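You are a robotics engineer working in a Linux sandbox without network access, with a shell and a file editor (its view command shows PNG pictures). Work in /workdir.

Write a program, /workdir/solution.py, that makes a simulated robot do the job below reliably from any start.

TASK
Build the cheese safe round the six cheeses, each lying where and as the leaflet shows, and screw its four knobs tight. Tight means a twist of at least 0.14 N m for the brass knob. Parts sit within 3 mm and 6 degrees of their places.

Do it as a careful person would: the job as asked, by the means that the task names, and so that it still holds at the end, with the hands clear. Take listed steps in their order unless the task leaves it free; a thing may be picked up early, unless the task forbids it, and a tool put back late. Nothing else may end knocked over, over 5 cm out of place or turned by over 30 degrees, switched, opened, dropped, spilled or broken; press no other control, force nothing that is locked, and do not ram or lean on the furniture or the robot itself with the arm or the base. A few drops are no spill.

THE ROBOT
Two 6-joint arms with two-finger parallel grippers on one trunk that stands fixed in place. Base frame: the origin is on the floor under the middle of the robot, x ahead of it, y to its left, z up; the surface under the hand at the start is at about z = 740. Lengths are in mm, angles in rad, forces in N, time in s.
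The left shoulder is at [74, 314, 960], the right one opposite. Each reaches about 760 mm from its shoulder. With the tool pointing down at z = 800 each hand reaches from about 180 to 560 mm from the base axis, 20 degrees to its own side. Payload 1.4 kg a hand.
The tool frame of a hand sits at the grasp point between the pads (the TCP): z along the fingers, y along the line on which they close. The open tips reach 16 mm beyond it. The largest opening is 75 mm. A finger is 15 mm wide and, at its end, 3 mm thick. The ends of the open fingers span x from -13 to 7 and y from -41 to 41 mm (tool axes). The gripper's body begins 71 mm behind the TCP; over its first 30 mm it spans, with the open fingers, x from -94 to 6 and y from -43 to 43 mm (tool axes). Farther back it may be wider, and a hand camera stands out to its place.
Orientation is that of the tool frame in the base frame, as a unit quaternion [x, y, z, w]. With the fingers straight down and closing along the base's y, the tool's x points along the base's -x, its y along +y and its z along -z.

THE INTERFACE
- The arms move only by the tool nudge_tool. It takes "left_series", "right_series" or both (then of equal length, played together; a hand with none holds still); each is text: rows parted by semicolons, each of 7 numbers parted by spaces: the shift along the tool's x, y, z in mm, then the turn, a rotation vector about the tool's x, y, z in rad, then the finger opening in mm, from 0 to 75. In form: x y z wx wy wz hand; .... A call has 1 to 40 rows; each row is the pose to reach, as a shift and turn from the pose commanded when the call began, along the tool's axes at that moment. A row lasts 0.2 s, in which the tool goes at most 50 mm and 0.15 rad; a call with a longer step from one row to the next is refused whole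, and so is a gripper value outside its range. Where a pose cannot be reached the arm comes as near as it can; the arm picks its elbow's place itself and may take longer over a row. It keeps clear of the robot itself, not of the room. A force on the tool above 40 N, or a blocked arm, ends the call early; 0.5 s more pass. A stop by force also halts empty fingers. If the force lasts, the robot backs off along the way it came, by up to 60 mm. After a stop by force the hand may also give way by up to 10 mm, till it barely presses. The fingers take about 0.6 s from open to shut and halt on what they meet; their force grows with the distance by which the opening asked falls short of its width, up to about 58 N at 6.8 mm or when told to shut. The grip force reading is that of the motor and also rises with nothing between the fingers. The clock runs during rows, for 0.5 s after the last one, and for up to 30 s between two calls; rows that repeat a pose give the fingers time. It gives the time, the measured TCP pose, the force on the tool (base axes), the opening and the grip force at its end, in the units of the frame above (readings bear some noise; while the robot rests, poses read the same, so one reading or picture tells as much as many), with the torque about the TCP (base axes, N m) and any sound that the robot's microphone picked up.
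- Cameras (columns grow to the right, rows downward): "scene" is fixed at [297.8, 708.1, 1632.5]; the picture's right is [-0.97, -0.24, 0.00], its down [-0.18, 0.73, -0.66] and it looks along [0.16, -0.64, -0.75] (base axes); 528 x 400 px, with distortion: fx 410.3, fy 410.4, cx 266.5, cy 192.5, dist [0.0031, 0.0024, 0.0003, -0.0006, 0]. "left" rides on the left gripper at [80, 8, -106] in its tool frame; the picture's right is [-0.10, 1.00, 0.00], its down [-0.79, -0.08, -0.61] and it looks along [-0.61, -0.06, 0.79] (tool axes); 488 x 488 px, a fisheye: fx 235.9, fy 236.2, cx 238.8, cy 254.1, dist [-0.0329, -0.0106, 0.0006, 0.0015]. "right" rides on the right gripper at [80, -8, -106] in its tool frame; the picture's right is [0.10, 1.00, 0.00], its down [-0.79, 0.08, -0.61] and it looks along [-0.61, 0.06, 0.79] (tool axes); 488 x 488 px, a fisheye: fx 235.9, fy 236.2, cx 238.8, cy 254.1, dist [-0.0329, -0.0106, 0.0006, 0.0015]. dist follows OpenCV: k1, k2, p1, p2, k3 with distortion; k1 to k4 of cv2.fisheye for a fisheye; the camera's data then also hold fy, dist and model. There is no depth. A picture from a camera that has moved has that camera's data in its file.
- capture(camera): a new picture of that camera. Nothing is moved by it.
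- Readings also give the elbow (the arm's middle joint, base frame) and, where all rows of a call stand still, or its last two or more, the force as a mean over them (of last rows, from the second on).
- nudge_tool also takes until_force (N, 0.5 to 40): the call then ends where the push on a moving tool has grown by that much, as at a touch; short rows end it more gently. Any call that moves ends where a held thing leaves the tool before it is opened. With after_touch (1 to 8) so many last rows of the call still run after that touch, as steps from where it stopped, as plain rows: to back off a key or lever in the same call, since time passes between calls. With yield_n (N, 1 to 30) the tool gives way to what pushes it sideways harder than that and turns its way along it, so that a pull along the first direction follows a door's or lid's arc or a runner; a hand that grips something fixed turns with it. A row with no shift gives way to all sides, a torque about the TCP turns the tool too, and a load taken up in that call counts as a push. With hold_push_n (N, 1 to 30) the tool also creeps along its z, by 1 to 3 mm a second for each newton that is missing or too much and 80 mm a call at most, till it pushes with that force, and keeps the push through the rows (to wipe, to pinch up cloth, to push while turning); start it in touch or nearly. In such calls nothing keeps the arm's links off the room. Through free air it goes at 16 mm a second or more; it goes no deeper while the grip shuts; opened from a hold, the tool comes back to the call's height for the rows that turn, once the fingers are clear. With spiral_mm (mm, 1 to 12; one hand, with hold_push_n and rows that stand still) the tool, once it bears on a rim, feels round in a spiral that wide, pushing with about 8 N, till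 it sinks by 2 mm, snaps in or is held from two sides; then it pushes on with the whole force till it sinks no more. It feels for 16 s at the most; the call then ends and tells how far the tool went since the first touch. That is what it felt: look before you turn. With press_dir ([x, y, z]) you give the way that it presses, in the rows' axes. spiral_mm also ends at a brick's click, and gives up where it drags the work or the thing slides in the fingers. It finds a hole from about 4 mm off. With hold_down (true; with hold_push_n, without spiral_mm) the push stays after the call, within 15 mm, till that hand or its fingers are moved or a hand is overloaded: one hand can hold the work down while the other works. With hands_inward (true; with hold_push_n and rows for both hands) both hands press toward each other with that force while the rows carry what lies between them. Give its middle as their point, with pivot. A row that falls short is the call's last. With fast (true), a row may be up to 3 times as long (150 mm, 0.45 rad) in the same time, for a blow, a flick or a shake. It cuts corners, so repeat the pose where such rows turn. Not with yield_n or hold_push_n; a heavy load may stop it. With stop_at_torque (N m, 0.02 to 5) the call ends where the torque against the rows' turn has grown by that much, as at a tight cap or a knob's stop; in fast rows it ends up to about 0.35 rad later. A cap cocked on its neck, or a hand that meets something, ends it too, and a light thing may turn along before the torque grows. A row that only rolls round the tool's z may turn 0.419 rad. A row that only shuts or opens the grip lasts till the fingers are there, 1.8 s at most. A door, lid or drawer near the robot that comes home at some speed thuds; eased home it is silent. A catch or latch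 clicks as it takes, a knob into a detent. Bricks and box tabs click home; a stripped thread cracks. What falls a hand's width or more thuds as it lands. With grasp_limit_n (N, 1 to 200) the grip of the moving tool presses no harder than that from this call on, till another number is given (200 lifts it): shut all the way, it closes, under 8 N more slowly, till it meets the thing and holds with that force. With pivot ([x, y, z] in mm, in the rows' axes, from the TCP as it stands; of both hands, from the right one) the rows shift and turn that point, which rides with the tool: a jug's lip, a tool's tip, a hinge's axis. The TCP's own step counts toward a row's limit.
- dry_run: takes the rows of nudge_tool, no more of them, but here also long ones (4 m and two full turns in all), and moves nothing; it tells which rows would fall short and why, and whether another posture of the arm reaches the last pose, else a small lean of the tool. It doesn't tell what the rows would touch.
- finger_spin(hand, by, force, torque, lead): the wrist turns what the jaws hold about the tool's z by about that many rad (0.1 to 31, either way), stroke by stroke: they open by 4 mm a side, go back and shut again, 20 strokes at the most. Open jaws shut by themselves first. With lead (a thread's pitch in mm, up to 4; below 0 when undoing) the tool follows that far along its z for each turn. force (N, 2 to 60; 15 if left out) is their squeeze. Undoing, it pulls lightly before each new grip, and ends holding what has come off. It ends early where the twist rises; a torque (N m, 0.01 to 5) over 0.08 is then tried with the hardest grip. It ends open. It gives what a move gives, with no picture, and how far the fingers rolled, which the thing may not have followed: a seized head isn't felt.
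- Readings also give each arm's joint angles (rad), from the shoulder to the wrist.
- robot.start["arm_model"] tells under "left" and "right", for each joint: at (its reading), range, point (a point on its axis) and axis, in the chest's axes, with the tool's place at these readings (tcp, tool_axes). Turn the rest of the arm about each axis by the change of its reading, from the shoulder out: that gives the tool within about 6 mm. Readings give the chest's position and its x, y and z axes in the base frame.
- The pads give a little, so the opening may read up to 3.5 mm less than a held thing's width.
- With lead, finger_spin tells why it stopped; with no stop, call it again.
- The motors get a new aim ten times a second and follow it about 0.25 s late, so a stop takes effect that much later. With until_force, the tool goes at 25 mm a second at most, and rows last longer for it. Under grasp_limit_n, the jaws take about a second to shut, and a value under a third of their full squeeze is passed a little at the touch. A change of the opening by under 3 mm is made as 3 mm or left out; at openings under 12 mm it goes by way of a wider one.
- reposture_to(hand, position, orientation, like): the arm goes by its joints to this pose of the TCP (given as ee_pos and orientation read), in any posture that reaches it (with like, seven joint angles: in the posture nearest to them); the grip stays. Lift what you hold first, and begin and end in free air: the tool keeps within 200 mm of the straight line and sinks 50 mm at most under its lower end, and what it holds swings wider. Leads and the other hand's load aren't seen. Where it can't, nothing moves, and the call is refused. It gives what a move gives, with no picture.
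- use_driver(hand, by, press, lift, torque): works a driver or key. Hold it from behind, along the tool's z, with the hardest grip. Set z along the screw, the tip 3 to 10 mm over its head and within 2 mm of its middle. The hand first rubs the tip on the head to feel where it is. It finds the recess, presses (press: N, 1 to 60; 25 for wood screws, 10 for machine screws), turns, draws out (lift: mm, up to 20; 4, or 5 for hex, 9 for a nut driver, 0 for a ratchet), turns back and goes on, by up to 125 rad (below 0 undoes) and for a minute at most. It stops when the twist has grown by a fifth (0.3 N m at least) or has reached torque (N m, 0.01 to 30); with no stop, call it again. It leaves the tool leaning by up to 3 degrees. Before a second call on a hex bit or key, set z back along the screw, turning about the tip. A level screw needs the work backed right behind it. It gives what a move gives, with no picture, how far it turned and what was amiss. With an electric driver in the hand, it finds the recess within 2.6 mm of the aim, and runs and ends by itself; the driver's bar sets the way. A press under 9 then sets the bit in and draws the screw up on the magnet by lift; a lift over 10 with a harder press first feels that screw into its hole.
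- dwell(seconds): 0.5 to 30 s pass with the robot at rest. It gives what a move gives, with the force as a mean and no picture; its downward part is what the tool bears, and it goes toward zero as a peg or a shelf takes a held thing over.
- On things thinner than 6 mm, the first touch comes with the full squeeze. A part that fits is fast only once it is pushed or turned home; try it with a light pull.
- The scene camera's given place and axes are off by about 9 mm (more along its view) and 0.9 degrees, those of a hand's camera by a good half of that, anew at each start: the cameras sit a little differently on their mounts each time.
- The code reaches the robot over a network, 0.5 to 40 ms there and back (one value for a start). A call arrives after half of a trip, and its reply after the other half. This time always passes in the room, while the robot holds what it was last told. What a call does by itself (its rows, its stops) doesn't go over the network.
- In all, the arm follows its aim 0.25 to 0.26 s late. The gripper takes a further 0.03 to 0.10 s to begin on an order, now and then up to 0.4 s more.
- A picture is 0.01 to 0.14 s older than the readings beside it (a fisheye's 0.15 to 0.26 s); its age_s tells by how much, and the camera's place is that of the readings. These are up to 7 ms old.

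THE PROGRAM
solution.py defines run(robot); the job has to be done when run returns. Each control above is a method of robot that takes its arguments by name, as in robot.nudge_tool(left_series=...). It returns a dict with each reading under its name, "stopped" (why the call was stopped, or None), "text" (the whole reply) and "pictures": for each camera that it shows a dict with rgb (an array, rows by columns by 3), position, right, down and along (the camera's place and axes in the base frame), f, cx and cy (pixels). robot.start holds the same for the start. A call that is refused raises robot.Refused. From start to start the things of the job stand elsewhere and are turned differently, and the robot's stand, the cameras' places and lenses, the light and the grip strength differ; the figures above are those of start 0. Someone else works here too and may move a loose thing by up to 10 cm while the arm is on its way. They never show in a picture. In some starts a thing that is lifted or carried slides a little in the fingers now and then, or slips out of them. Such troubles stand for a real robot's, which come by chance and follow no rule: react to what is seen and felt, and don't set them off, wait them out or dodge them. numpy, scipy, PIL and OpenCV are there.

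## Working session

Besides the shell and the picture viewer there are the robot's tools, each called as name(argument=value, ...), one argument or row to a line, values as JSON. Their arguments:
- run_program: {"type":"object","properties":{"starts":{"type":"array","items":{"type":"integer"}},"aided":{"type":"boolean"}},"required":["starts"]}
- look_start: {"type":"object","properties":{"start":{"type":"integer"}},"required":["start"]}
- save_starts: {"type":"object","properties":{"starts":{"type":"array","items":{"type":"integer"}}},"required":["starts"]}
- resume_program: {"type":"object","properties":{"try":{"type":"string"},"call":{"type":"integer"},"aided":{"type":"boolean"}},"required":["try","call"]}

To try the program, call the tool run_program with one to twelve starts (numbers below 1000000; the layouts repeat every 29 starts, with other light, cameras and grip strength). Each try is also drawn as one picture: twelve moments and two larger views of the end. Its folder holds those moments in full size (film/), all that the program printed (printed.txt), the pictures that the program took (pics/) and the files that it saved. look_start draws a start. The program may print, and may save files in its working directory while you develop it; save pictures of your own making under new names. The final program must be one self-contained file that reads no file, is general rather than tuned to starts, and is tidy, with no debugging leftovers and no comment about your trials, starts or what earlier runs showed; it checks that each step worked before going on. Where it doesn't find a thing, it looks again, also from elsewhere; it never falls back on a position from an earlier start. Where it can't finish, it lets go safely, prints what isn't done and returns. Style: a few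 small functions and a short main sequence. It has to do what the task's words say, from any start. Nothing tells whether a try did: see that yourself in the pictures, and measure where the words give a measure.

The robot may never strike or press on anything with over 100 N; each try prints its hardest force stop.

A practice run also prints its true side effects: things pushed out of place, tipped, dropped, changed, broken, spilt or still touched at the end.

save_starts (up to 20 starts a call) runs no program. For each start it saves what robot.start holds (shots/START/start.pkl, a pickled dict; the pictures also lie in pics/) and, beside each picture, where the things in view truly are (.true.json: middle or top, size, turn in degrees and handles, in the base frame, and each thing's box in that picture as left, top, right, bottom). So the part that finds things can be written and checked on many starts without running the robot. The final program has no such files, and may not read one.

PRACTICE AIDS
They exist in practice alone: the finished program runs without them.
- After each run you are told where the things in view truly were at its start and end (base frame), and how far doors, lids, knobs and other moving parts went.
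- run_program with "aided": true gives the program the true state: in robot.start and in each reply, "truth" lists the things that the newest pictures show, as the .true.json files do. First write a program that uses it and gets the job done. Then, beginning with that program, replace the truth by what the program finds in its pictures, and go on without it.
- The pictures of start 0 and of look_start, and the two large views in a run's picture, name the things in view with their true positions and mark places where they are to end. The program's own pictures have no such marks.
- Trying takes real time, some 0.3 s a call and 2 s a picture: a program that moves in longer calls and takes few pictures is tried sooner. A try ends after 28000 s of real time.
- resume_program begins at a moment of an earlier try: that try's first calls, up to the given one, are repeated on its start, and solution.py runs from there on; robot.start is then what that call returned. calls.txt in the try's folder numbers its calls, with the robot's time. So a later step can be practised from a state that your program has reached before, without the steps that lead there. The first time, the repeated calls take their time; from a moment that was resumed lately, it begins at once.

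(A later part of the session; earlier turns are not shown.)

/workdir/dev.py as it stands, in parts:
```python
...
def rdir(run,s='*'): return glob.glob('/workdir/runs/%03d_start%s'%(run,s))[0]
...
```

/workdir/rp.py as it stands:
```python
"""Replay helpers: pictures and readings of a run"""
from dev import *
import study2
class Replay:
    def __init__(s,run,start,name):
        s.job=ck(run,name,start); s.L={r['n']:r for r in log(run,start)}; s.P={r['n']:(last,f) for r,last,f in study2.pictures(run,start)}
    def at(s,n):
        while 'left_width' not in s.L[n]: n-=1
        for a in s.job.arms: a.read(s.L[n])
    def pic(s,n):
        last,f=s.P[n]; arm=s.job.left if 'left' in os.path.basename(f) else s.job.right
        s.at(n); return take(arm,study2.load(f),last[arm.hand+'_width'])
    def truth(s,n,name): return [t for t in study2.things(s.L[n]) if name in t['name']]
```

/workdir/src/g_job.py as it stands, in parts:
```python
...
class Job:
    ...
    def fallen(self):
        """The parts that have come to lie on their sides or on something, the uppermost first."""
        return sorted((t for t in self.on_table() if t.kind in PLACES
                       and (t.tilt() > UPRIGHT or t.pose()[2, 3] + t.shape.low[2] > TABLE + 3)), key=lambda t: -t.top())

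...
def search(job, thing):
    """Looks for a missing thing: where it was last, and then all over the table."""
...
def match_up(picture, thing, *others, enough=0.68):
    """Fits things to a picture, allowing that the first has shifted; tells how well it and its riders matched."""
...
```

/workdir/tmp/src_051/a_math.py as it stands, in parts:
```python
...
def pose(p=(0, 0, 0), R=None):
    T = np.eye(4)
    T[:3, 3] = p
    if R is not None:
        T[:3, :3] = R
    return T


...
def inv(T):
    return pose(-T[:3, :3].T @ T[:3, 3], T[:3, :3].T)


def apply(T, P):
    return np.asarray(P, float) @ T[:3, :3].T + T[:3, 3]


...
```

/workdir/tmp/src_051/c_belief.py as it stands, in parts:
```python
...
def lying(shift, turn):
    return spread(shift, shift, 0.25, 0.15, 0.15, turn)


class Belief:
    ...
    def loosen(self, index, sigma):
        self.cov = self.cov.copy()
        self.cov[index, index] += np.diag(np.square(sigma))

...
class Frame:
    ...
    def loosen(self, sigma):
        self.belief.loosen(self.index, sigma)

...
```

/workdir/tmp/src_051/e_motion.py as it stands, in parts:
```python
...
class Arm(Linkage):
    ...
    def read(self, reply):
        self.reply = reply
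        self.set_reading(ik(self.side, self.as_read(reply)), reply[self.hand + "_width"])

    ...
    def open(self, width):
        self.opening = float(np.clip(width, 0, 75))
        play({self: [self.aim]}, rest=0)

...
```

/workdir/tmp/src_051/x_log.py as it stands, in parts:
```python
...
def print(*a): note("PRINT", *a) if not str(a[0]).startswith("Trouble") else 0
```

run_program(
  starts=[0,1,2,3,4,5,6,7,8,9],
  aided=true,
)

```text
start 0: the program ran to its end; ended at 180 s after 66 calls; force stops 0; side effects: safe panel is still touched; picture: runs/052_start0/film.png
truly, at the start (base frame, mm): marble base middle [688.0, 15.0, 752.0], turned 176.0 degrees; grooved post middle [494.0, 318.0, 820.0], turned 89.0 degrees; grooved post middle [493.0, 268.0, 820.0], turned 89.0 degrees; grooved post middle [492.0, 218.0, 820.0], turned 89.0 degrees; grooved post middle [492.0, 168.0, 820.0], turned 89.0 degrees; short gauze panel middle [573.0, 240.0, 800.0], turned -90.0 degrees; short gauze panel middle [611.0, 240.0, 800.0], turned -90.0 degrees; long gauze panel middle [649.0, 240.0, 800.0], turned -90.0 degrees; long gauze panel middle [687.0, 240.0, 800.0], turned -90.0 degrees; slatted shelf middle [450.0, -453.0, 768.0], turned -79.0 degrees; wooden roof middle [652.0, -372.0, 758.0], turned -86.0 degrees; round white cheese middle [382.0, 12.0, 757.0], turned 42.0 degrees; pyramid cheese middle [488.0, -164.0, 759.0], turned -23.0 degrees; round yellow cheese middle [667.0, -190.0, 753.0], turned 17.0 degrees; heart cheese middle [461.0, -298.0, 752.0], turned -179.0 degrees; log cheese middle [486.0, -50.0, 754.0], turned 41.0 degrees
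truly, at the end (base frame, mm): marble base middle [688.0, 15.0, 752.0], turned 176.0 degrees; grooved post middle [494.0, 318.0, 820.0], turned 89.0 degrees; grooved post middle [493.0, 268.0, 820.0], turned 89.0 degrees; grooved post middle [492.0, 168.0, 820.0], turned 89.0 degrees; short gauze panel middle [572.0, 453.0, 744.0], turned 6.0 degrees; short gauze panel middle [611.0, 240.0, 800.0], turned -90.0 degrees; long gauze panel middle [649.0, 240.0, 800.0], turned -90.0 degrees; long gauze panel middle [687.0, 240.0, 800.0], turned -90.0 degrees; slatted shelf middle [450.0, -453.0, 768.0], turned -79.0 degrees; wooden roof middle [652.0, -372.0, 758.0], turned -86.0 degrees; pyramid cheese middle [488.0, -164.0, 759.0], turned -23.0 degrees; round yellow cheese middle [667.0, -190.0, 753.0], turned 17.0 degrees; heart cheese middle [461.0, -298.0, 752.0], turned -179.0 degrees; log cheese middle [486.0, -50.0, 754.0], turned 41.0 degrees; square cheese middle [398.0, 161.0, 752.0], turned -36.0 degrees; brass knob middle [436.0, 415.0, 751.0], turned -105.0 degrees

start 1: the program ran to its end; ended at 207 s after 81 calls; force stops 0; side effects: none; picture: runs/052_start1/film.png
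truly, at the start (base frame, mm): marble base middle [575.0, -81.0, 752.0], turned -179.0 degrees; grooved post middle [405.0, 282.0, 820.0], turned 105.0 degrees; grooved post middle [419.0, 234.0, 820.0], turned 105.0 degrees; grooved post middle [432.0, 186.0, 820.0], turned 105.0 degrees; grooved post middle [445.0, 138.0, 820.0], turned 105.0 degrees; short gauze panel middle [591.0, 199.0, 800.0], turned -93.0 degrees; short gauze panel middle [629.0, 197.0, 800.0], turned -93.0 degrees; long gauze panel middle [667.0, 195.0, 800.0], turned -93.0 degrees; long gauze panel middle [705.0, 193.0, 800.0], turned -93.0 degrees; slatted shelf middle [356.0, -467.0, 768.0], turned 93.0 degrees; wooden roof middle [540.0, -345.0, 758.0], turned -96.0 degrees; round white cheese middle [384.0, -103.0, 757.0], turned 70.0 degrees; pyramid cheese middle [285.0, -211.0, 759.0], turned 158.0 degrees; round yellow cheese middle [272.0, -326.0, 753.0], turned 0.0 degrees; heart cheese middle [394.0, -295.0, 752.0], turned 76.0 degrees; log cheese middle [393.0, -206.0, 754.0], turned 165.0 degrees
truly, at the end (base frame, mm): marble base middle [575.0, -81.0, 752.0], turned -179.0 degrees; grooved post middle [405.0, 282.0, 820.0], turned 105.0 degrees; grooved post middle [419.0, 234.0, 820.0], turned 105.0 degrees; grooved post middle [432.0, 186.0, 820.0], turned 105.0 degrees; grooved post middle [445.0, 138.0, 820.0], turned 105.0 degrees; short gauze panel middle [560.0, 385.0, 744.0], turned 2.0 degrees; short gauze panel middle [594.0, 195.0, 800.0], turned -72.0 degrees; long gauze panel middle [630.0, 207.0, 800.0], turned -72.0 degrees; long gauze panel middle [666.0, 219.0, 800.0], turned -72.0 degrees; slatted shelf middle [356.0, -467.0, 768.0], turned 93.0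 degrees; wooden roof middle [540.0, -345.0, 758.0], turned -96.0 degrees; round white cheese middle [384.0, -103.0, 757.0], turned 70.0 degrees; pyramid cheese middle [285.0, -211.0, 759.0], turned 158.0 degrees; round yellow cheese middle [272.0, -326.0, 753.0], turned 0.0 degrees; heart cheese middle [394.0, -295.0, 752.0], turned 76.0 degrees; log cheese middle [393.0, -206.0, 754.0], turned 165.0 degrees

start 2: the program ran to its end; ended at 192 s after 66 calls; force stops 0; side effects: safe panel is still touched; picture: runs/052_start2/film.png
truly, at the start (base frame, mm): marble base middle [487.0, -132.0, 752.0], turned -86.0 degrees; grooved post middle [359.0, 326.0, 820.0], turned 80.0 degrees; grooved post middle [351.0, 277.0, 820.0], turned 80.0 degrees; grooved post middle [342.0, 228.0, 820.0], turned 80.0 degrees; grooved post middle [333.0, 179.0, 820.0], turned 80.0 degrees; short gauze panel middle [456.0, 126.0, 800.0], turned -73.0 degrees; short gauze panel middle [492.0, 137.0, 800.0], turned -73.0 degrees; long gauze panel middle [529.0, 148.0, 800.0], turned -73.0 degrees; long gauze panel middle [565.0, 159.0, 800.0], turned -73.0 degrees; slatted shelf middle [302.0, -459.0, 768.0], turned -94.0 degrees; wooden roof middle [490.0, -430.0, 758.0], turned -88.0 degrees; round white cheese middle [309.0, 16.0, 757.0], turned -102.0 degrees; pyramid cheese middle [335.0, -152.0, 759.0], turned -4.0 degrees; round yellow cheese middle [291.0, -65.0, 753.0], turned 67.0 degrees; heart cheese middle [336.0, -297.0, 752.0], turned 168.0 degrees; log cheese middle [241.0, 391.0, 754.0], turned -128.0 degrees
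truly, at the end (base frame, mm): marble base middle [487.0, -132.0, 752.0], turned -86.0 degrees; grooved post middle [359.0, 326.0, 820.0], turned 80.0 degrees; grooved post middle [351.0, 277.0, 820.0], turned 80.0 degrees; grooved post middle [342.0, 228.0, 820.0], turned 80.0 degrees; grooved post middle [333.0, 179.0, 820.0], turned 80.0 degrees; short gauze panel middle [437.0, 434.0, 744.0], turned 46.0 degrees; short gauze panel middle [492.0, 137.0, 800.0], turned -73.0 degrees; long gauze panel middle [529.0, 148.0, 800.0], turned -73.0 degrees; long gauze panel middle [565.0, 159.0, 800.0], turned -73.0 degrees; slatted shelf middle [302.0, -459.0, 768.0], turned -94.0 degrees; wooden roof middle [490.0, -430.0, 758.0], turned -88.0 degrees; round white cheese middle [309.0, 16.0, 757.0], turned -102.0 degrees; pyramid cheese middle [335.0, -152.0, 759.0], turned -4.0 degrees; round yellow cheese middle [291.0, -65.0, 753.0], turned 67.0 degrees; heart cheese middle [336.0, -297.0, 752.0], turned 168.0 degrees; log cheese middle [241.0, 391.0, 754.0], turned -128.0 degrees

start 3: the program ran to its end; ended at 216 s after 85 calls; force stops 0; side effects: safe panel is still touched; picture: runs/052_start3/film.png
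truly, at the start (base frame, mm): marble base middle [638.0, -130.0, 752.0], turned -96.0 degrees; grooved post middle [490.0, 291.0, 820.0], turned 93.0 degrees; grooved post middle [493.0, 241.0, 820.0], turned 93.0 degrees; grooved post middle [496.0, 191.0, 820.0], turned 93.0 degrees; grooved post middle [499.0, 141.0, 820.0], turned 93.0 degrees; short gauze panel middle [604.0, 169.0, 800.0], turned -106.0 degrees; short gauze panel middle [641.0, 158.0, 800.0], turned -106.0 degrees; long gauze panel middle [677.0, 148.0, 800.0], turned -106.0 degrees; long gauze panel middle [714.0, 138.0, 800.0], turned -106.0 degrees; slatted shelf middle [381.0, -524.0, 768.0], turned -94.0 degrees; wooden roof middle [558.0, -453.0, 758.0], turned -89.0 degrees; round white cheese middle [473.0, -145.0, 757.0], turned -133.0 degrees; pyramid cheese middle [415.0, -353.0, 759.0], turned -98.0 degrees; round yellow cheese middle [373.0, -46.0, 753.0], turned 14.0 degrees; heart cheese middle [344.0, -380.0, 752.0], turned 5.0 degrees; log cheese middle [341.0, 325.0, 754.0], turned -20.0 degrees
truly, at the end (base frame, mm): marble base middle [638.0, -130.0, 752.0], turned -96.0 degrees; grooved post middle [490.0, 291.0, 820.0], turned 93.0 degrees; grooved post middle [493.0, 241.0, 820.0], turned 93.0 degrees; grooved post middle [496.0, 191.0, 820.0], turned 93.0 degrees; grooved post middle [499.0, 141.0, 820.0], turned 93.0 degrees; short gauze panel middle [548.0, 410.0, 744.0], turned -6.0 degrees; short gauze panel middle [609.0, 159.0, 800.0], turned -97.0 degrees; long gauze panel middle [646.0, 154.0, 800.0], turned -97.0 degrees; long gauze panel middle [684.0, 150.0, 800.0], turned -97.0 degrees; slatted shelf middle [381.0, -524.0, 768.0], turned -94.0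 degrees; wooden roof middle [558.0, -453.0, 758.0], turned -89.0 degrees; round white cheese middle [473.0, -145.0, 757.0], turned -133.0 degrees; pyramid cheese middle [415.0, -353.0, 759.0], turned -98.0 degrees; round yellow cheese middle [373.0, -46.0, 753.0], turned 14.0 degrees; heart cheese middle [344.0, -380.0, 752.0], turned 5.0 degrees; log cheese middle [341.0, 325.0, 754.0], turned -20.0 degrees

start 4: the program ran to its end; ended at 186 s after 64 calls; force stops 1, the hardest at 40 N; side effects: safe panel is still touched; picture: runs/052_start4/film.png
truly, at the start (base frame, mm): marble base middle [536.0, -66.0, 752.0], turned -101.0 degrees; grooved post middle [313.0, 281.0, 820.0], turned 94.0 degrees; grooved post middle [317.0, 231.0, 820.0], turned 94.0 degrees; grooved post middle [321.0, 181.0, 820.0], turned 94.0 degrees; grooved post middle [324.0, 131.0, 820.0], turned 94.0 degrees; short gauze panel middle [427.0, 208.0, 800.0], turned -88.0 degrees; short gauze panel middle [465.0, 209.0, 800.0], turned -88.0 degrees; long gauze panel middle [503.0, 211.0, 800.0], turned -88.0 degrees; long gauze panel middle [541.0, 212.0, 800.0], turned -88.0 degrees; slatted shelf middle [271.0, -498.0, 768.0], turned -85.0 degrees; wooden roof middle [469.0, -409.0, 758.0], turned 102.0 degrees; round white cheese middle [226.0, -122.0, 757.0], turned 34.0 degrees; pyramid cheese middle [304.0, -183.0, 759.0], turned -97.0 degrees; round yellow cheese middle [232.0, -304.0, 753.0], turned -138.0 degrees; heart cheese middle [230.0, 48.0, 752.0], turned 86.0 degrees; log cheese middle [448.0, 419.0, 754.0], turned -39.0 degrees
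truly, at the end (base frame, mm): marble base middle [536.0, -66.0, 752.0], turned -101.0 degrees; grooved post middle [313.0, 281.0, 820.0], turned 94.0 degrees; grooved post middle [317.0, 231.0, 820.0], turned 94.0 degrees; grooved post middle [321.0, 181.0, 820.0], turned 94.0 degrees; grooved post middle [324.0, 131.0, 820.0], turned 94.0 degrees; short gauze panel middle [307.0, 436.0, 744.0], turned -10.0 degrees; short gauze panel middle [465.0, 209.0, 800.0], turned -88.0 degrees; long gauze panel middle [503.0, 211.0, 800.0], turned -88.0 degrees; long gauze panel middle [541.0, 212.0, 800.0], turned -88.0 degrees; slatted shelf middle [271.0, -498.0, 768.0], turned -85.0 degrees; wooden roof middle [469.0, -409.0, 758.0], turned 102.0 degrees; round white cheese middle [226.0, -122.0, 757.0], turned 34.0 degrees; pyramid cheese middle [304.0, -183.0, 759.0], turned -97.0 degrees; round yellow cheese middle [232.0, -304.0, 753.0], turned -138.0 degrees; heart cheese middle [230.0, 48.0, 752.0], turned 86.0 degrees; log cheese middle [448.0, 419.0, 754.0], turned -39.0 degrees

start 5: the program ran to its end; ended at 185 s after 65 calls; force stops 0; side effects: safe panel is still touched; picture: runs/052_start5/film.png
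truly, at the start (base frame, mm): marble base middle [611.0, 11.0, 752.0], turned -173.0 degrees; grooved post middle [327.0, 410.0, 820.0], turned 92.0 degrees; grooved post middle [329.0, 360.0, 820.0], turned 92.0 degrees; grooved post middle [331.0, 310.0, 820.0], turned 92.0 degrees; grooved post middle [333.0, 260.0, 820.0], turned 92.0 degrees; short gauze panel middle [550.0, 313.0, 800.0], turned -94.0 degrees; short gauze panel middle [588.0, 311.0, 800.0], turned -94.0 degrees; long gauze panel middle [626.0, 309.0, 800.0], turned -94.0 degrees; long gauze panel middle [664.0, 306.0, 800.0], turned -94.0 degrees; slatted shelf middle [328.0, -374.0, 768.0], turned -92.0 degrees; wooden roof middle [522.0, -396.0, 758.0], turned -98.0 degrees; round white cheese middle [293.0, 51.0, 757.0], turned -46.0 degrees; pyramid cheese middle [362.0, -236.0, 759.0], turned -39.0 degrees; round yellow cheese middle [552.0, -198.0, 753.0], turned -53.0 degrees; heart cheese middle [442.0, -185.0, 752.0], turned 78.0 degrees; log cheese middle [313.0, -53.0, 754.0], turned 52.0 degrees
truly, at the end (base frame, mm): marble base middle [611.0, 11.0, 752.0], turned -173.0 degrees; grooved post middle [327.0, 410.0, 820.0], turned 92.0 degrees; grooved post middle [329.0, 360.0, 820.0], turned 92.0 degrees; grooved post middle [331.0, 310.0, 820.0], turned 92.0 degrees; grooved post middle [333.0, 260.0, 820.0], turned 92.0 degrees; short gauze panel middle [345.0, 529.0, 744.0], turned -86.0 degrees; slatted shelf middle [328.0, -374.0, 768.0], turned -92.0 degrees; wooden roof middle [522.0, -396.0, 758.0], turned -98.0 degrees; round white cheese middle [293.0, 51.0, 757.0], turned -46.0 degrees; pyramid cheese middle [362.0, -236.0, 759.0], turned -39.0 degrees;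 round yellow cheese middle [552.0, -198.0, 753.0], turned -53.0 degrees; heart cheese middle [442.0, -185.0, 752.0], turned 78.0 degrees; log cheese middle [313.0, -53.0, 754.0], turned 52.0 degrees; square cheese middle [399.0, 61.0, 752.0], turned 154.0 degrees; brass knob middle [452.0, 452.0, 751.0], turned 11.0 degrees; brass knob middle [449.0, 156.0, 751.0], turned 12.0 degrees

start 6: the program ran to its end; ended at 216 s after 82 calls; force stops 0; side effects: none; picture: runs/052_start6/film.png
truly, at the start (base frame, mm): marble base middle [652.0, -94.0, 752.0], turned -169.0 degrees; grooved post middle [444.0, 314.0, 820.0], turned 90.0 degrees; grooved post middle [443.0, 264.0, 820.0], turned 90.0 degrees; grooved post middle [443.0, 214.0, 820.0], turned 90.0 degrees; grooved post middle [443.0, 164.0, 820.0], turned 90.0 degrees; short gauze panel middle [587.0, 205.0, 800.0], turned -102.0 degrees; short gauze panel middle [624.0, 197.0, 800.0], turned -102.0 degrees; long gauze panel middle [661.0, 189.0, 800.0], turned -102.0 degrees; long gauze panel middle [699.0, 181.0, 800.0], turned -102.0 degrees; slatted shelf middle [400.0, -484.0, 768.0], turned 77.0 degrees; wooden roof middle [606.0, -394.0, 758.0], turned -89.0 degrees; round white cheese middle [307.0, 208.0, 757.0], turned 67.0 degrees; pyramid cheese middle [343.0, -303.0, 759.0], turned 43.0 degrees; round yellow cheese middle [453.0, -327.0, 753.0], turned -179.0 degrees; heart cheese middle [468.0, -213.0, 752.0], turned 175.0 degrees; log cheese middle [378.0, -166.0, 754.0], turned -158.0 degrees
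truly, at the end (base frame, mm): marble base middle [652.0, -94.0, 752.0], turned -169.0 degrees; grooved post middle [444.0, 314.0, 820.0], turned 90.0 degrees; grooved post middle [443.0, 264.0, 820.0], turned 90.0 degrees; grooved post middle [443.0, 214.0, 820.0], turned 90.0 degrees; grooved post middle [443.0, 164.0, 820.0], turned 90.0 degrees; short gauze panel middle [504.0, 411.0, 744.0], turned 8.0 degrees; short gauze panel middle [578.0, 165.0, 800.0], turned -75.0 degrees; long gauze panel middle [615.0, 175.0, 800.0], turned -75.0 degrees; long gauze panel middle [651.0, 185.0, 800.0], turned -75.0 degrees; slatted shelf middle [400.0, -484.0, 768.0], turned 77.0 degrees; wooden roof middle [606.0, -394.0, 758.0], turned -89.0 degrees; round white cheese middle [307.0, 208.0, 757.0], turned 67.0 degrees; pyramid cheese middle [343.0, -303.0, 759.0], turned 43.0 degrees; round yellow cheese middle [453.0, -327.0, 753.0], turned -179.0 degrees; heart cheese middle [468.0, -213.0, 752.0], turned 175.0 degrees; log cheese middle [378.0, -166.0, 754.0], turned -158.0 degrees

start 7: the program ran to its end; ended at 173 s after 64 calls; force stops 0; side effects: safe panel is still touched; picture: runs/052_start7/film.png
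truly, at the start (base frame, mm): marble base middle [636.0, -79.0, 752.0], turned 167.0 degrees; grooved post middle [413.0, 292.0, 820.0], turned 96.0 degrees; grooved post middle [418.0, 243.0, 820.0], turned 96.0 degrees; grooved post middle [423.0, 193.0, 820.0], turned 96.0 degrees; grooved post middle [428.0, 143.0, 820.0], turned 96.0 degrees; short gauze panel middle [647.0, 159.0, 800.0], turned -73.0 degrees; short gauze panel middle [683.0, 170.0, 800.0], turned -73.0 degrees; long gauze panel middle [720.0, 182.0, 800.0], turned -73.0 degrees; long gauze panel middle [756.0, 193.0, 800.0], turned -73.0 degrees; slatted shelf middle [397.0, -473.0, 768.0], turned -77.0 degrees; wooden roof middle [595.0, -425.0, 758.0], turned -94.0 degrees; round white cheese middle [336.0, 207.0, 757.0], turned -56.0 degrees; pyramid cheese middle [443.0, -190.0, 759.0], turned -162.0 degrees; round yellow cheese middle [297.0, -139.0, 753.0], turned 31.0 degrees; heart cheese middle [335.0, -230.0, 752.0], turned 165.0 degrees; log cheese middle [424.0, 56.0, 754.0], turned -133.0 degrees
truly, at the end (base frame, mm): marble base middle [636.0, -79.0, 752.0], turned 167.0 degrees; grooved post middle [413.0, 292.0, 820.0], turned 96.0 degrees; grooved post middle [418.0, 243.0, 820.0], turned 96.0 degrees; grooved post middle [423.0, 193.0, 820.0], turned 96.0 degrees; grooved post middle [428.0, 143.0, 820.0], turned 96.0 degrees; short gauze panel middle [587.0, 462.0, 744.0], turned -5.0 degrees; short gauze panel middle [684.0, 170.0, 800.0], turned -73.0 degrees; long gauze panel middle [720.0, 182.0, 800.0], turned -73.0 degrees; long gauze panel middle [756.0, 193.0, 800.0], turned -73.0 degrees; slatted shelf middle [397.0, -473.0, 768.0], turned -77.0 degrees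; wooden roof middle [595.0, -425.0, 758.0], turned -94.0 degrees; round white cheese middle [336.0, 207.0, 757.0], turned -56.0 degrees; pyramid cheese middle [443.0, -190.0, 759.0], turned -162.0 degrees; round yellow cheese middle [297.0, -139.0, 753.0], turned 31.0 degrees; heart cheese middle [335.0, -230.0, 752.0], turned 165.0 degrees; log cheese middle [424.0, 56.0, 754.0], turned -133.0 degrees

start 8: the program ran to its end; ended at 173 s after 65 calls; force stops 0; side effects: safe panel is still touched; picture: runs/052_start8/film.png
truly, at the start (base frame, mm): marble base middle [489.0, -76.0, 752.0], turned -89.0 degrees; grooved post middle [318.0, 302.0, 820.0], turned 99.0 degrees; grooved post middle [326.0, 252.0, 820.0], turned 99.0 degrees; grooved post middle [334.0, 203.0, 820.0], turned 99.0 degrees; grooved post middle [342.0, 154.0, 820.0], turned 99.0 degrees; short gauze panel middle [448.0, 201.0, 800.0], turned -103.0 degrees; short gauze panel middle [485.0, 192.0, 800.0], turned -103.0 degrees; long gauze panel middle [522.0, 184.0, 800.0], turned -103.0 degrees; long gauze panel middle [559.0, 175.0, 800.0], turned -103.0 degrees; slatted shelf middle [271.0, -467.0, 768.0], turned -82.0 degrees; wooden roof middle [465.0, -390.0, 758.0], turned -81.0 degrees; round white cheese middle [236.0, -65.0, 757.0], turned 138.0 degrees; pyramid cheese middle [346.0, -184.0, 759.0], turned -124.0 degrees; round yellow cheese middle [264.0, -206.0, 753.0], turned -42.0 degrees; heart cheese middle [233.0, -318.0, 752.0], turned -71.0 degrees; log cheese middle [268.0, 57.0, 754.0], turned -128.0 degrees
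truly, at the end (base frame, mm): marble base middle [489.0, -76.0, 752.0], turned -89.0 degrees; grooved post middle [318.0, 302.0, 820.0], turned 99.0 degrees; grooved post middle [326.0, 252.0, 820.0], turned 99.0 degrees; grooved post middle [334.0, 203.0, 820.0], turned 99.0 degrees; grooved post middle [342.0, 154.0, 820.0], turned 99.0 degrees; short gauze panel middle [560.0, 431.0, 744.0], turned -18.0 degrees; short gauze panel middle [485.0, 192.0, 800.0], turned -103.0 degrees; long gauze panel middle [522.0, 184.0, 800.0], turned -103.0 degrees; long gauze panel middle [559.0, 175.0, 800.0], turned -103.0 degrees; slatted shelf middle [271.0, -467.0, 768.0], turned -82.0 degrees; wooden roof middle [465.0, -390.0, 758.0], turned -81.0 degrees; round white cheese middle [236.0, -65.0, 757.0], turned 138.0 degrees; pyramid cheese middle [346.0, -184.0, 759.0], turned -124.0 degrees; round yellow cheese middle [264.0, -206.0, 753.0], turned -42.0 degrees; heart cheese middle [233.0, -318.0, 752.0], turned -71.0 degrees; log cheese middle [268.0, 57.0, 754.0], turned -128.0 degrees

start 9: the program ran to its end; ended at 108 s after 39 calls; force stops 0; side effects: none; picture: runs/052_start9/film.png
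truly, at the start (base frame, mm): marble base middle [549.0, -197.0, 752.0], turned -90.0 degrees; grooved post middle [475.0, 151.0, 820.0], turned 93.0 degrees; grooved post middle [478.0, 101.0, 820.0], turned 93.0 degrees; grooved post middle [480.0, 51.0, 820.0], turned 93.0 degrees; grooved post middle [483.0, 1.0, 820.0], turned 93.0 degrees; short gauze panel middle [598.0, 104.0, 800.0], turned -93.0 degrees; short gauze panel middle [636.0, 103.0, 800.0], turned -93.0 degrees; long gauze panel middle [674.0, 101.0, 800.0], turned -93.0 degrees; long gauze panel middle [712.0, 99.0, 800.0], turned -93.0 degrees; slatted shelf middle [411.0, -508.0, 768.0], turned -105.0 degrees; wooden roof middle [602.0, -458.0, 758.0], turned -93.0 degrees; round white cheese middle [731.0, -90.0, 757.0], turned 62.0 degrees; pyramid cheese middle [329.0, -118.0, 759.0], turned -72.0 degrees; round yellow cheese middle [335.0, -256.0, 753.0], turned 132.0 degrees; heart cheese middle [408.0, -252.0, 752.0], turned -85.0 degrees; log cheese middle [356.0, 46.0, 754.0], turned -93.0 degrees
truly, at the end (base frame, mm): marble base middle [549.0, -197.0, 752.0], turned -90.0 degrees; grooved post middle [475.0, 151.0, 820.0], turned 93.0 degrees; grooved post middle [478.0, 101.0, 820.0], turned 93.0 degrees; grooved post middle [480.0, 51.0, 820.0], turned 93.0 degrees; grooved post middle [483.0, 1.0, 820.0], turned 93.0 degrees; short gauze panel middle [598.0, 104.0, 800.0], turned -93.0 degrees; short gauze panel middle [636.0, 103.0, 800.0], turned -93.0 degrees; long gauze panel middle [674.0, 101.0, 800.0], turned -93.0 degrees; long gauze panel middle [712.0, 99.0, 800.0], turned -93.0 degrees; slatted shelf middle [411.0, -508.0, 768.0], turned -105.0 degrees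; wooden roof middle [602.0, -458.0, 758.0], turned -93.0 degrees; round white cheese middle [731.0, -90.0, 757.0], turned 62.0 degrees; pyramid cheese middle [329.0, -118.0, 759.0], turned -72.0 degrees; round yellow cheese middle [335.0, -256.0, 753.0], turned 132.0 degrees; heart cheese middle [408.0, -252.0, 752.0], turned -85.0 degrees; log cheese middle [356.0, 46.0, 754.0], turned -93.0 degrees
```

```bash
cd /workdir; for s in 0 2 4 1; do echo == $s; tail -n 17 runs/052_start$s/notes.txt | cut -c1-190; done; tail -n 5 runs/052_start9/notes.txt | cut -c1-200
```

```text
== 0
[  48   118]   offers [('short', np.float64(0.87), array([567., 398., 742.]), 90, -174), ('short', np.float64(0.87), array([555., 505., 742.]), 90, 6), ('short', np.float64(0.87), array([567
[  48   118] SEARCH short [551. 514. 740.]  [ 567.1  397.8  741.9    6.8 -124.  -123.7] 90.13
[  54   148] CHECKPOINT look54
[  54   148]   offers [('short', np.float64(0.86), array([567., 397., 742.]), 90, -173), ('short', np.float64(0.85), array([555., 505., 742.]), 90, 7), ('short', np.float64(0.86), array([567
[  54   148] SEARCH short [561. 452. 742.] close [ 567.   397.4  742.4    6.9 -123.9 -123.7] 90.09
[  55   148] EXP TRUE [(array([567., 451., 744.]), [740.0, 748.0], 6.0), (array([611., 240., 800.]), [746.0, 854.0], -90.0)] [561. 451. 742.]
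[  55   148] CHECKPOINT found55
[  55   148] PICK short 8.8 left tilt 19.8 w 13.0 [567.  397.4] 90.09 -> [ 447. -235.  740.    0.    0.    0.] 0.26 -0.0
[  57   170]   see left 0.90: short 0.92/162 finger+ 0.87/65 finger- 0.84/65  
[  57   170]   moved [ 1.3 -0.1  0.7 -0.1 -0.   0. ]
[  62   177]   touch [558.37 403.97 762.54] [ 2.4   0.28 -8.98]
[  63   178]   touch [558.26 404.37 762.22] [  2.5   -0.12 -10.16]
[  64   178]   at grasp [-0.6 -0.6  1.7  0.1  0.   0.1] lag [  2.43   0.01 -10.35]
[  65   180]   grip 0.2 2.5 [ -2.71  -0.67 -10.26]
[  65   180] EXP NOT DONE the short is not where it should be
[  65   180] CHECKPOINT failed65
[  66   180] real time 480.84 cpu 95.76 MB 447
== 2
[  48   121]   offers [('short', np.float64(0.84), array([467., 402., 743.]), 90, -134), ('short', np.float64(0.84), array([389., 476., 743.]), 90, 46), ('short', np.float64(0.84), array([38
[  48   121] SEARCH short [384. 481. 740.]  [ 466.5  401.6  743.2   42.5 -100.2  -99.8] 90.15
[  54   154] CHECKPOINT look54
[  54   154]   offers [('short', np.float64(0.79), array([389., 476., 743.]), 90, 46), ('short', np.float64(0.79), array([466., 401., 743.]), 90, -134), ('short', np.float64(0.79), array([38
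[  54   154] SEARCH short [428. 439. 743.] close [388.6 475.8 742.6  84.3  36.2  36. ] 89.76
[  55   154] EXP TRUE [(array([429., 436., 744.]), [740.0, 748.0], 46.0), (array([492., 137., 800.]), [746.0, 854.0], -73.0)] [428. 438. 743.]
[  55   154] CHECKPOINT found55
[  55   154] PICK short 9.9 left tilt -20.24 w 13.0 [388.6 475.8] 89.76 -> [573. 416. 740.   0.   0. 150.] 0.26 -70.0
[  57   182]   see left 0.80: short 0.81/151 finger+ 0.91/64 finger- 0.85/64  
[  57   182]   moved [-0.4  0.5 -0.1  0.2 -0.2 -0. ]
[  62   188]   touch [370.14 410.59 764.37] [ -6.46   4.7  -10.55]
[  63   190]   touch [370.84 410.18 764.08] [ -7.17   5.11 -11.75]
[  64   190]   at grasp [-4.9  1.1 -0.2 -0.2 -1.9 -0.1] lag [ -7.42   5.04 -11.47]
[  65   192]   grip 0.0 2.3 [-10.16   6.92 -12.37]
[  65   192] EXP NOT DONE the short is not where it should be
[  65   192] CHECKPOINT failed65
[  66   192] real time 462.84 cpu 85.59 MB 451
== 4
[  46   119]   offers [('short', np.float64(0.79), array([299., 384., 743.]), 90, 170), ('short', np.float64(0.78), array([317., 490., 743.]), 90, -10), ('short', np.float64(0.79), array([29
[  46   119] SEARCH short [317. 498. 740.]  [299.3 383.9 743.2  10.3 122.2 122.4] 89.95
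[  52   152] CHECKPOINT look52
[  52   152]   offers [('short', np.float64(0.78), array([299., 383., 744.]), 90, 170), ('short', np.float64(0.78), array([316., 490., 744.]), 90, -10), ('short', np.float64(0.78), array([31
[  52   152] SEARCH short [308. 437. 743.] close [298.5 383.3 743.8  10.1 121.9 122.5] 89.73
[  53   152] EXP TRUE [(array([308., 435., 744.]), [740.0, 748.0], -10.0), (array([465., 209., 800.]), [746.0, 854.0], -88.0)] [308. 437. 744.]
[  53   152] CHECKPOINT found53
[  53   152] PICK short 6.48 left tilt 0.17 w 13.0 [298.5 383.3] 89.73 -> [ 426. -235.  740.    0.    0.    0.] 0.26 -0.0
[  55   177]   see left 0.84: short 0.86/134 finger+ 0.91/64 finger- 0.90/64  
[  55   177]   moved [-1.7 -0.5 -0.1 -0.6  0.   0.3]
[  60   183]   touch [295.83 389.29 761.34] [ 9.34 -0.54 -9.67]
[  61   184]   touch [295.14 389.2  760.84] [ 10.03  -0.44 -10.67]
[  62   185] !! stopped in row 3 (left hand): the force on the tool passed its limit at 40 N (the readings are from after the stop); the commanded pose is now the measured one []
[  63   186]   aim anew left [-0.6  0.6 -1.5 -0.  -0.1 -0. ] stops so far: 1, the hardest at 40 N
[  63   186] EXP NOT DONE stopped in row 3 (left hand): the force on the tool passed its limit at 40 N (the readings are from after the stop); the commanded pose is now the measured one
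[  63   186] CHECKPOINT failed63
[  64   186] real time 439.29 cpu 83.39 MB 447
== 1
[  60   128]   see left 0.72: panel rack 0.63/177 long 0.80/183 short 0.69/108 long 0.78/113 finger+ 0.62/56 finger- 0.68/44  
[  61   128]   see left 0.63: short 0.64/123 finger+ 0.63/56 finger- 0.69/45  
[  61   128]   in hand [ 0.72 -0.3   2.06  0.33  0.32 -0.2 ] lag [-0.07 -0.42  0.47] 7.2 37.9
[  65   140] CHECKPOINT drop65
[  71   153] CHECKPOINT look71
[  71   153]   offers [('short', np.float64(0.81), array([477., 394., 743.]), 90, -177), ('short', np.float64(0.81), array([472., 502., 742.]), 90, 3), ('short', np.float64(0.81), array([477
[  71   153] SEARCH short [474. 509. 740.]  [ 476.6  393.7  742.8    2.2 -125.8 -125.5] 90.11
[  77   185] CHECKPOINT look77
[  77   185]   offers [('short', np.float64(0.8), array([472., 502., 742.]), 90, 2), ('short', np.float64(0.79), array([477., 394., 743.]), 90, -177), ('short', np.float64(0.79), array([477.
[  77   185] SEARCH short [474. 448. 743.] close [472.5 502.2 742.1  89.7   2.2   1.6] 89.71
[  78   185] EXP TRUE [(array([481., 445., 744.]), [740.0, 748.0], 2.0), (array([594., 195., 800.]), [746.0, 854.0], -72.0)] [475. 448. 742.]
[  78   185] CHECKPOINT found78
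[  78   185] PICK short 9.27 left tilt 9.63 w 13.0 [472.5 502.2] 89.71 -> [510. 500. 740.   0.   0. 180.] 0.26 0.0
[  80   206]   see left 0.17: short 0.25/123 finger+ 0.89/63 finger- 0.83/63 WIDE5 0.02 
[  80   206] EXP NOT DONE the short is not where it should be
[  80   206] CHECKPOINT failed80
[  81   206] real time 497.1 cpu 97.73 MB 448
[  38   107]   offers [('white', np.float64(0.31), array([ 599., -706.,  740.]), 0, 1), ('white', np.float64(0.26), array([ 519., -705.,  740.]), 0, -2), ('white', np.float64(0.21), array([ 578., -701
[  38   107] SEARCH white [ 681. -323.  757.] close
[  38   107] EXP NOT DONE the white is nowhere to be seen
[  38   107] CHECKPOINT failed38
[  39   107] real time 308.88 cpu 56.06 MB 258
```

```bash
cd /workdir && export OMP_NUM_THREADS=1 && cat > tmp/gz.py <<'E'
import sys,re; sys.path.insert(0,'/workdir')
from rp import *
import dev; dev.note=lambda *a:0
ims=[]
for s in (0,2,3,4,5,7,8):
    N=open(rdir(52,s)+'/notes.txt').read().split('\n'); num=lambda l:int(l[1:5])
    name=re.search(r'found\d+',' '.join(N)).group(0)
    R=Replay(52,s,name); job=R.job; th=job.fallen()[0]; arm=job.left
    hv=[num(l) for l in N if '  moved' in l][-1]; tc=[num(l) for l in N if '  touch' in l][-1]
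    th.loosen(lying(2,2)); pic=R.pic(hv); match_up(pic,th,*arm.parts)
    def tips(): 
        P=np.vstack([apply(inv(th.pose())@p.pose(),p.shape.cloud) for p in arm.parts[:2]]); P=P[np.argsort(np.abs(P[:,1]))[:1]]; return P.round(1)
    out=[]
    for n in range(hv+1,tc+1):
        R.at(n); out.append('%.1f/%.0fN'%(abs(tips()[0,1]),R.L[n]['left_wrist_force'][2]))
    pic=R.pic(tc); job.belief.loosen(arm.slack,2*arm.SLACK); m=match_up(pic,th,*arm.parts)
    print(s,out,'seen',tips(),round(m,2))
    ims.append(cv2.resize(cv2.imread(R.P[tc][1])[150:330,150:330],(400,400),interpolation=cv2.INTER_CUBIC))
cv2.imwrite('tmp/m.png',np.vstack([np.hstack(ims[:3]),np.hstack(ims[3:6])]))
E
python tmp/gz.py
```

```text
Traceback (most recent call last):
  File "/workdir/tmp/gz.py", line 16, in <module>
    pic=R.pic(tc); job.belief.loosen(arm.slack,2*arm.SLACK); m=match_up(pic,th,*arm.parts)
  File "/workdir/rp.py", line 11, in pic
    last,f=s.P[n]; arm=s.job.left if 'left' in os.path.basename(f) else s.job.right
           ~~~^^^
KeyError: 63
```

View /workdir/tmp/m.png

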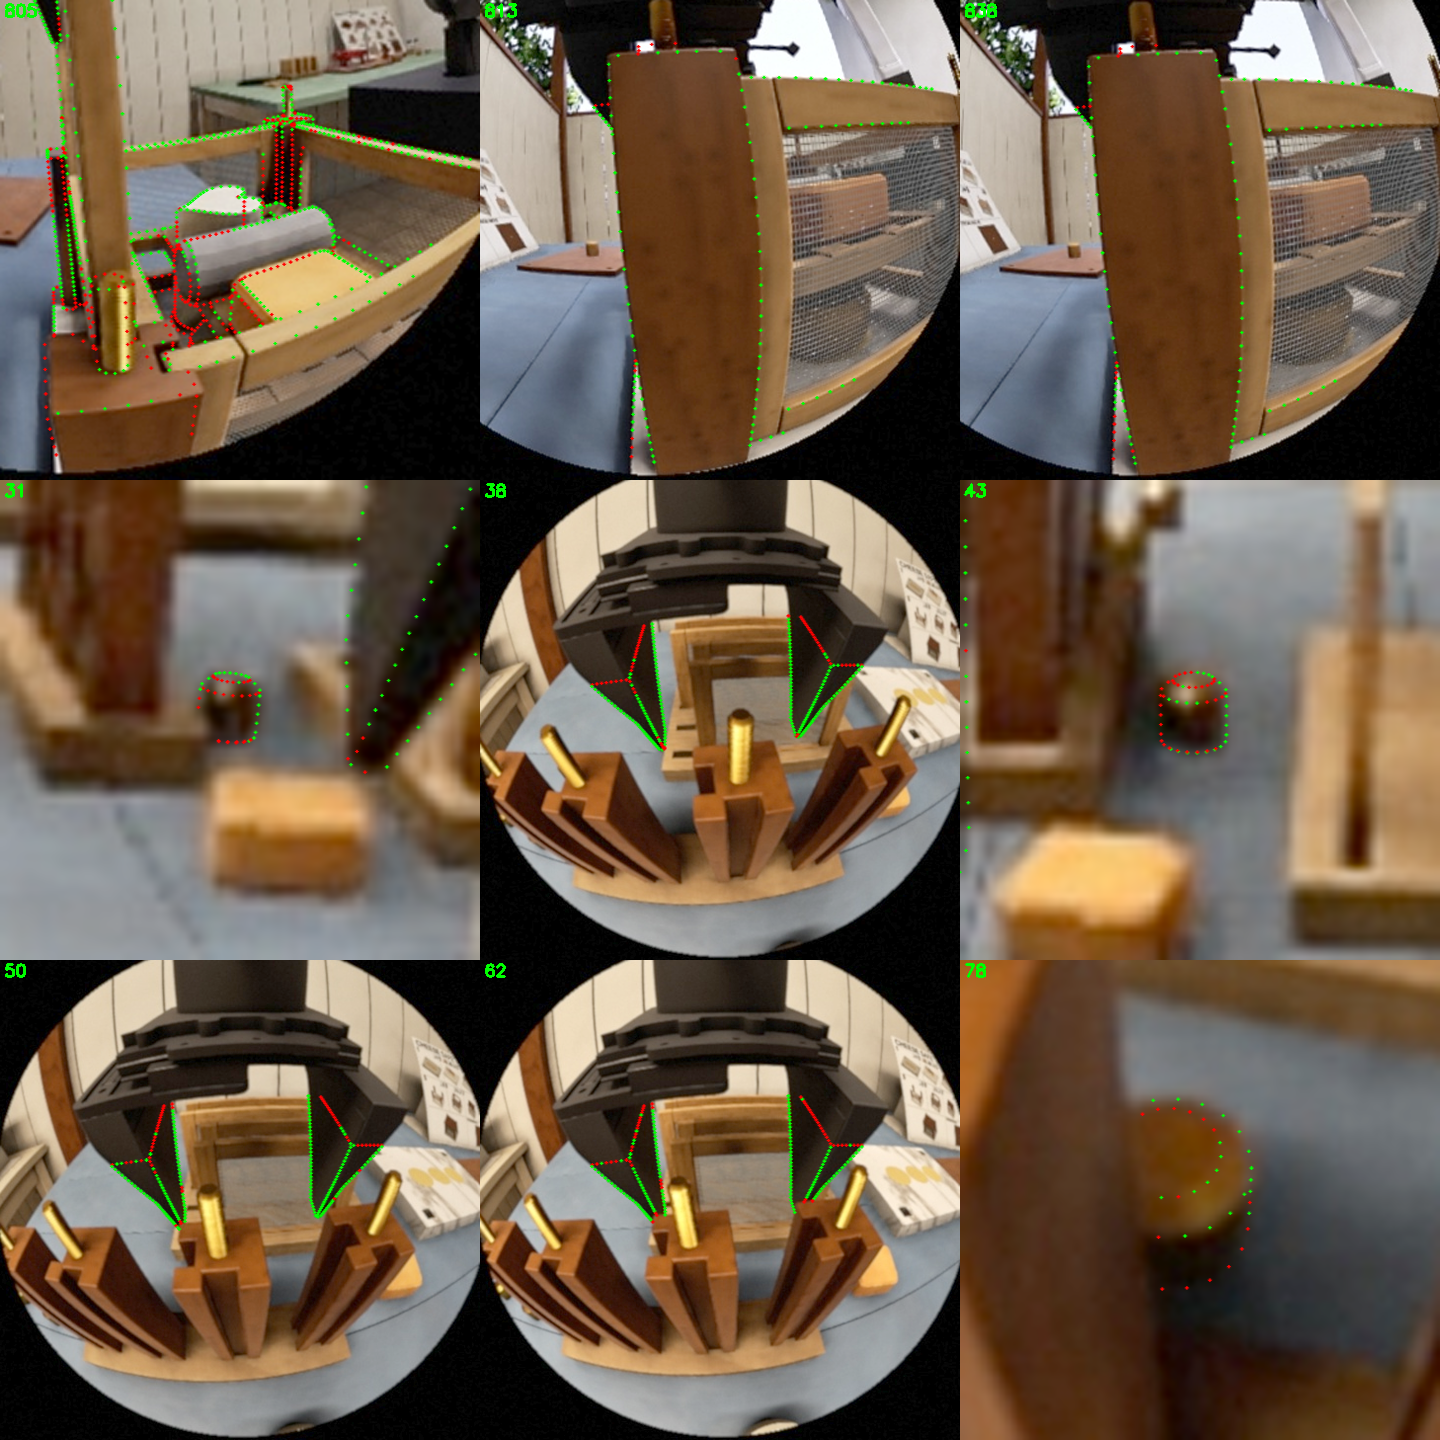

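```bash
cd /workdir && export OMP_NUM_THREADS=1 && sed -i "s/'  touch' in l\]\[-1\]/'  touch' in l][-1]+1/" tmp/gz.py && python tmp/gz.py
```

```text
Traceback (most recent call last):
  File "/workdir/tmp/gz.py", line 15, in <module>
    R.at(n); out.append('%.1f/%.0fN'%(abs(tips()[0,1]),R.L[n]['left_wrist_force'][2]))
                                                       ~~~~~~^^^^^^^^^^^^^^^^^^^^
KeyError: 'left_wrist_force'
```

View /workdir/tmp/m.png

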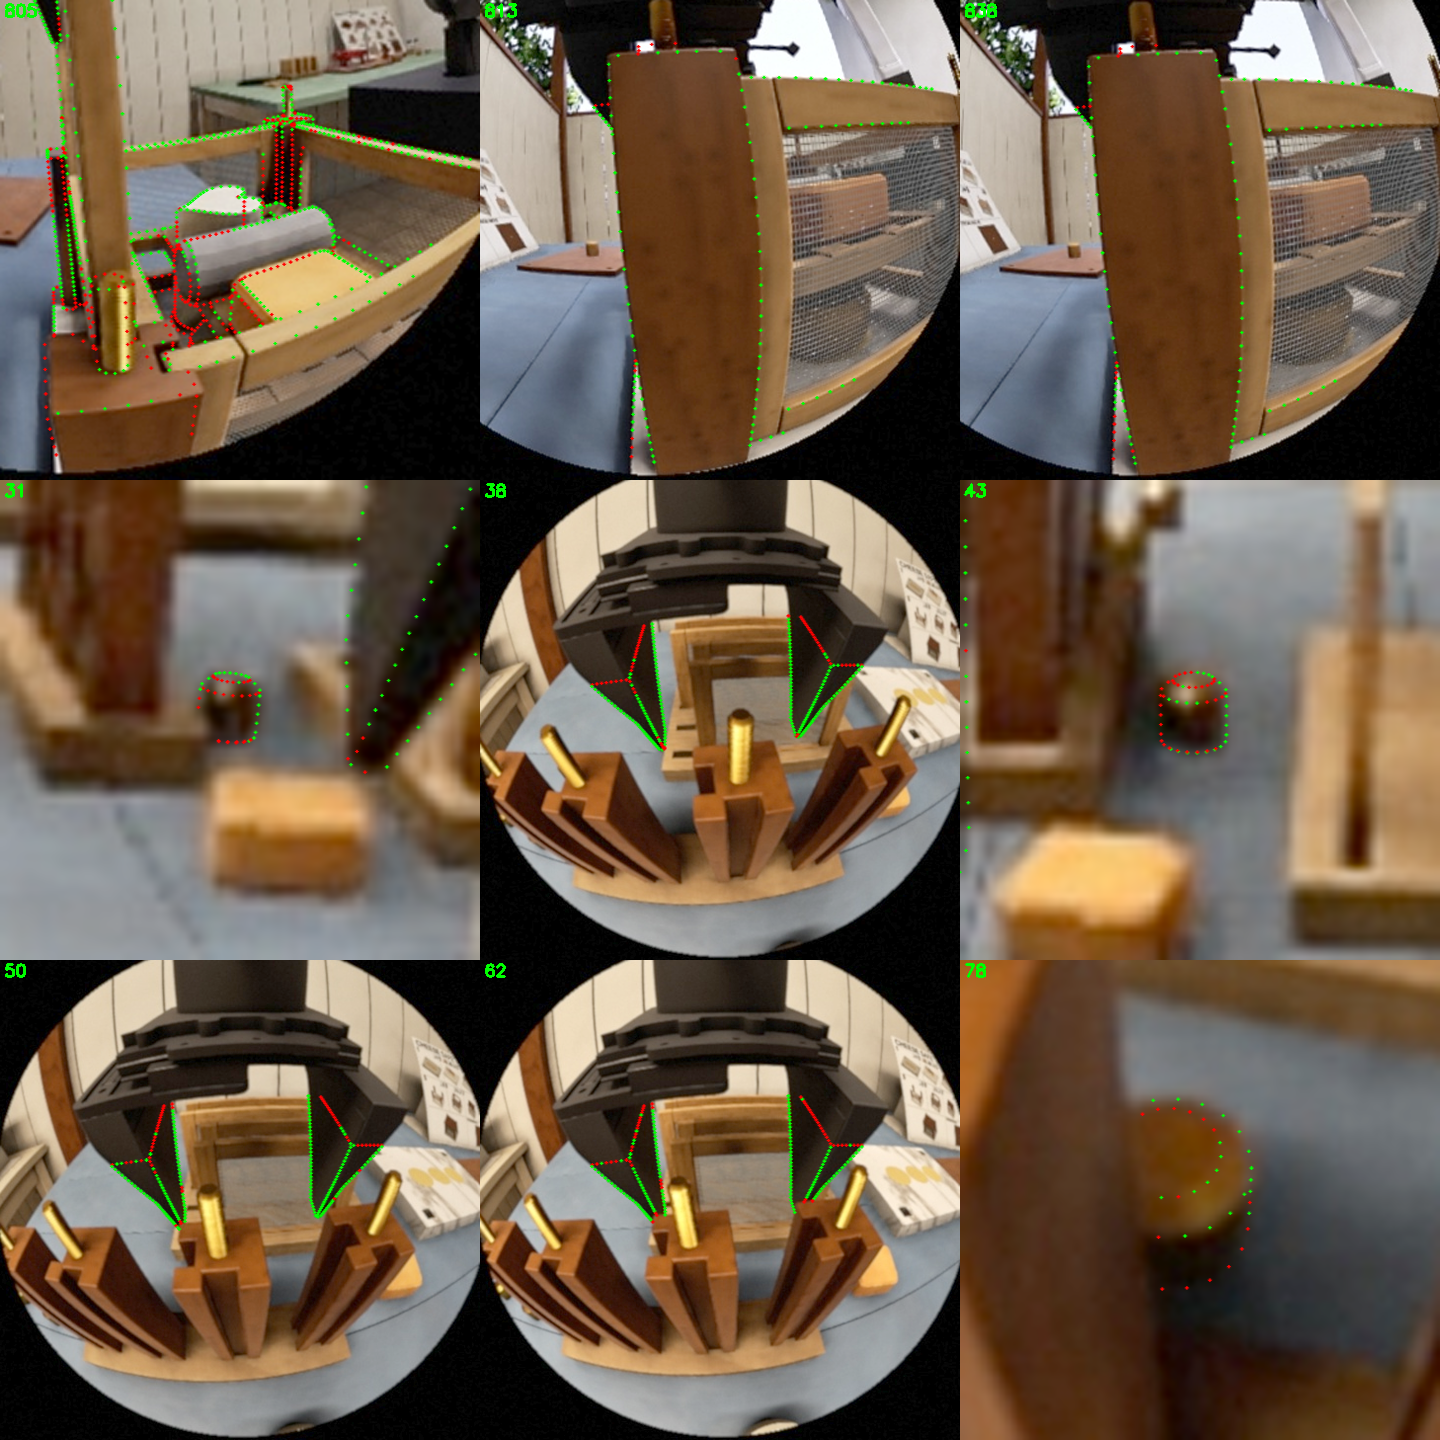

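```bash
cd /workdir && export OMP_NUM_THREADS=1 && sed -i "s/range(hv+1,tc+1)/range(hv+1,tc)/" tmp/gz.py && python tmp/gz.py
```

```text
0 ['4.8/3N', '4.3/8N', '4.0/11N', '3.7/14N', '3.1/15N', '2.7/16N'] seen [[ 6.4  4.7 -7.6]] 0.87Traceback (most recent call last):
  File "/workdir/tmp/gz.py", line 18, in <module>
    ims.append(cv2.resize(cv2.imread(R.P[tc][1])[150:330,150:330],(400,400),interpolation=cv2.INTER_CUBIC))
                          ~~~~~~~~~~~~~~~~~~~~~~^^^^^^^^^^^^^^^^^
TypeError: 'NoneType' object is not subscriptable
```

```bash
cd /workdir && export OMP_NUM_THREADS=1 && sed -i '/ims.append/d; /imwrite/d' tmp/gz.py && python tmp/gz.py
```

```text
0 ['4.8/3N', '4.3/8N', '4.0/11N', '3.7/14N', '3.1/15N', '2.7/16N'] seen [[ 6.4  4.7 -7.6]] 0.87
2 ['5.1/9N', '4.7/9N', '4.2/14N', '3.8/16N', '3.6/18N', '3.3/20N'] seen [[-71.8   5.2  27.6]] 0.72
3 ['5.1/8N', '4.3/10N', '3.7/10N', '3.3/13N', '3.0/15N', '2.4/18N'] seen [[ 6.3  5.  -7.7]] 0.82Traceback (most recent call last):
  File "/workdir/tmp/gz.py", line 16, in <module>
    pic=R.pic(tc); job.belief.loosen(arm.slack,2*arm.SLACK); m=match_up(pic,th,*arm.parts)
  File "/workdir/rp.py", line 11, in pic
    last,f=s.P[n]; arm=s.job.left if 'left' in os.path.basename(f) else s.job.right
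           ~~~^^^
KeyError: 62
```

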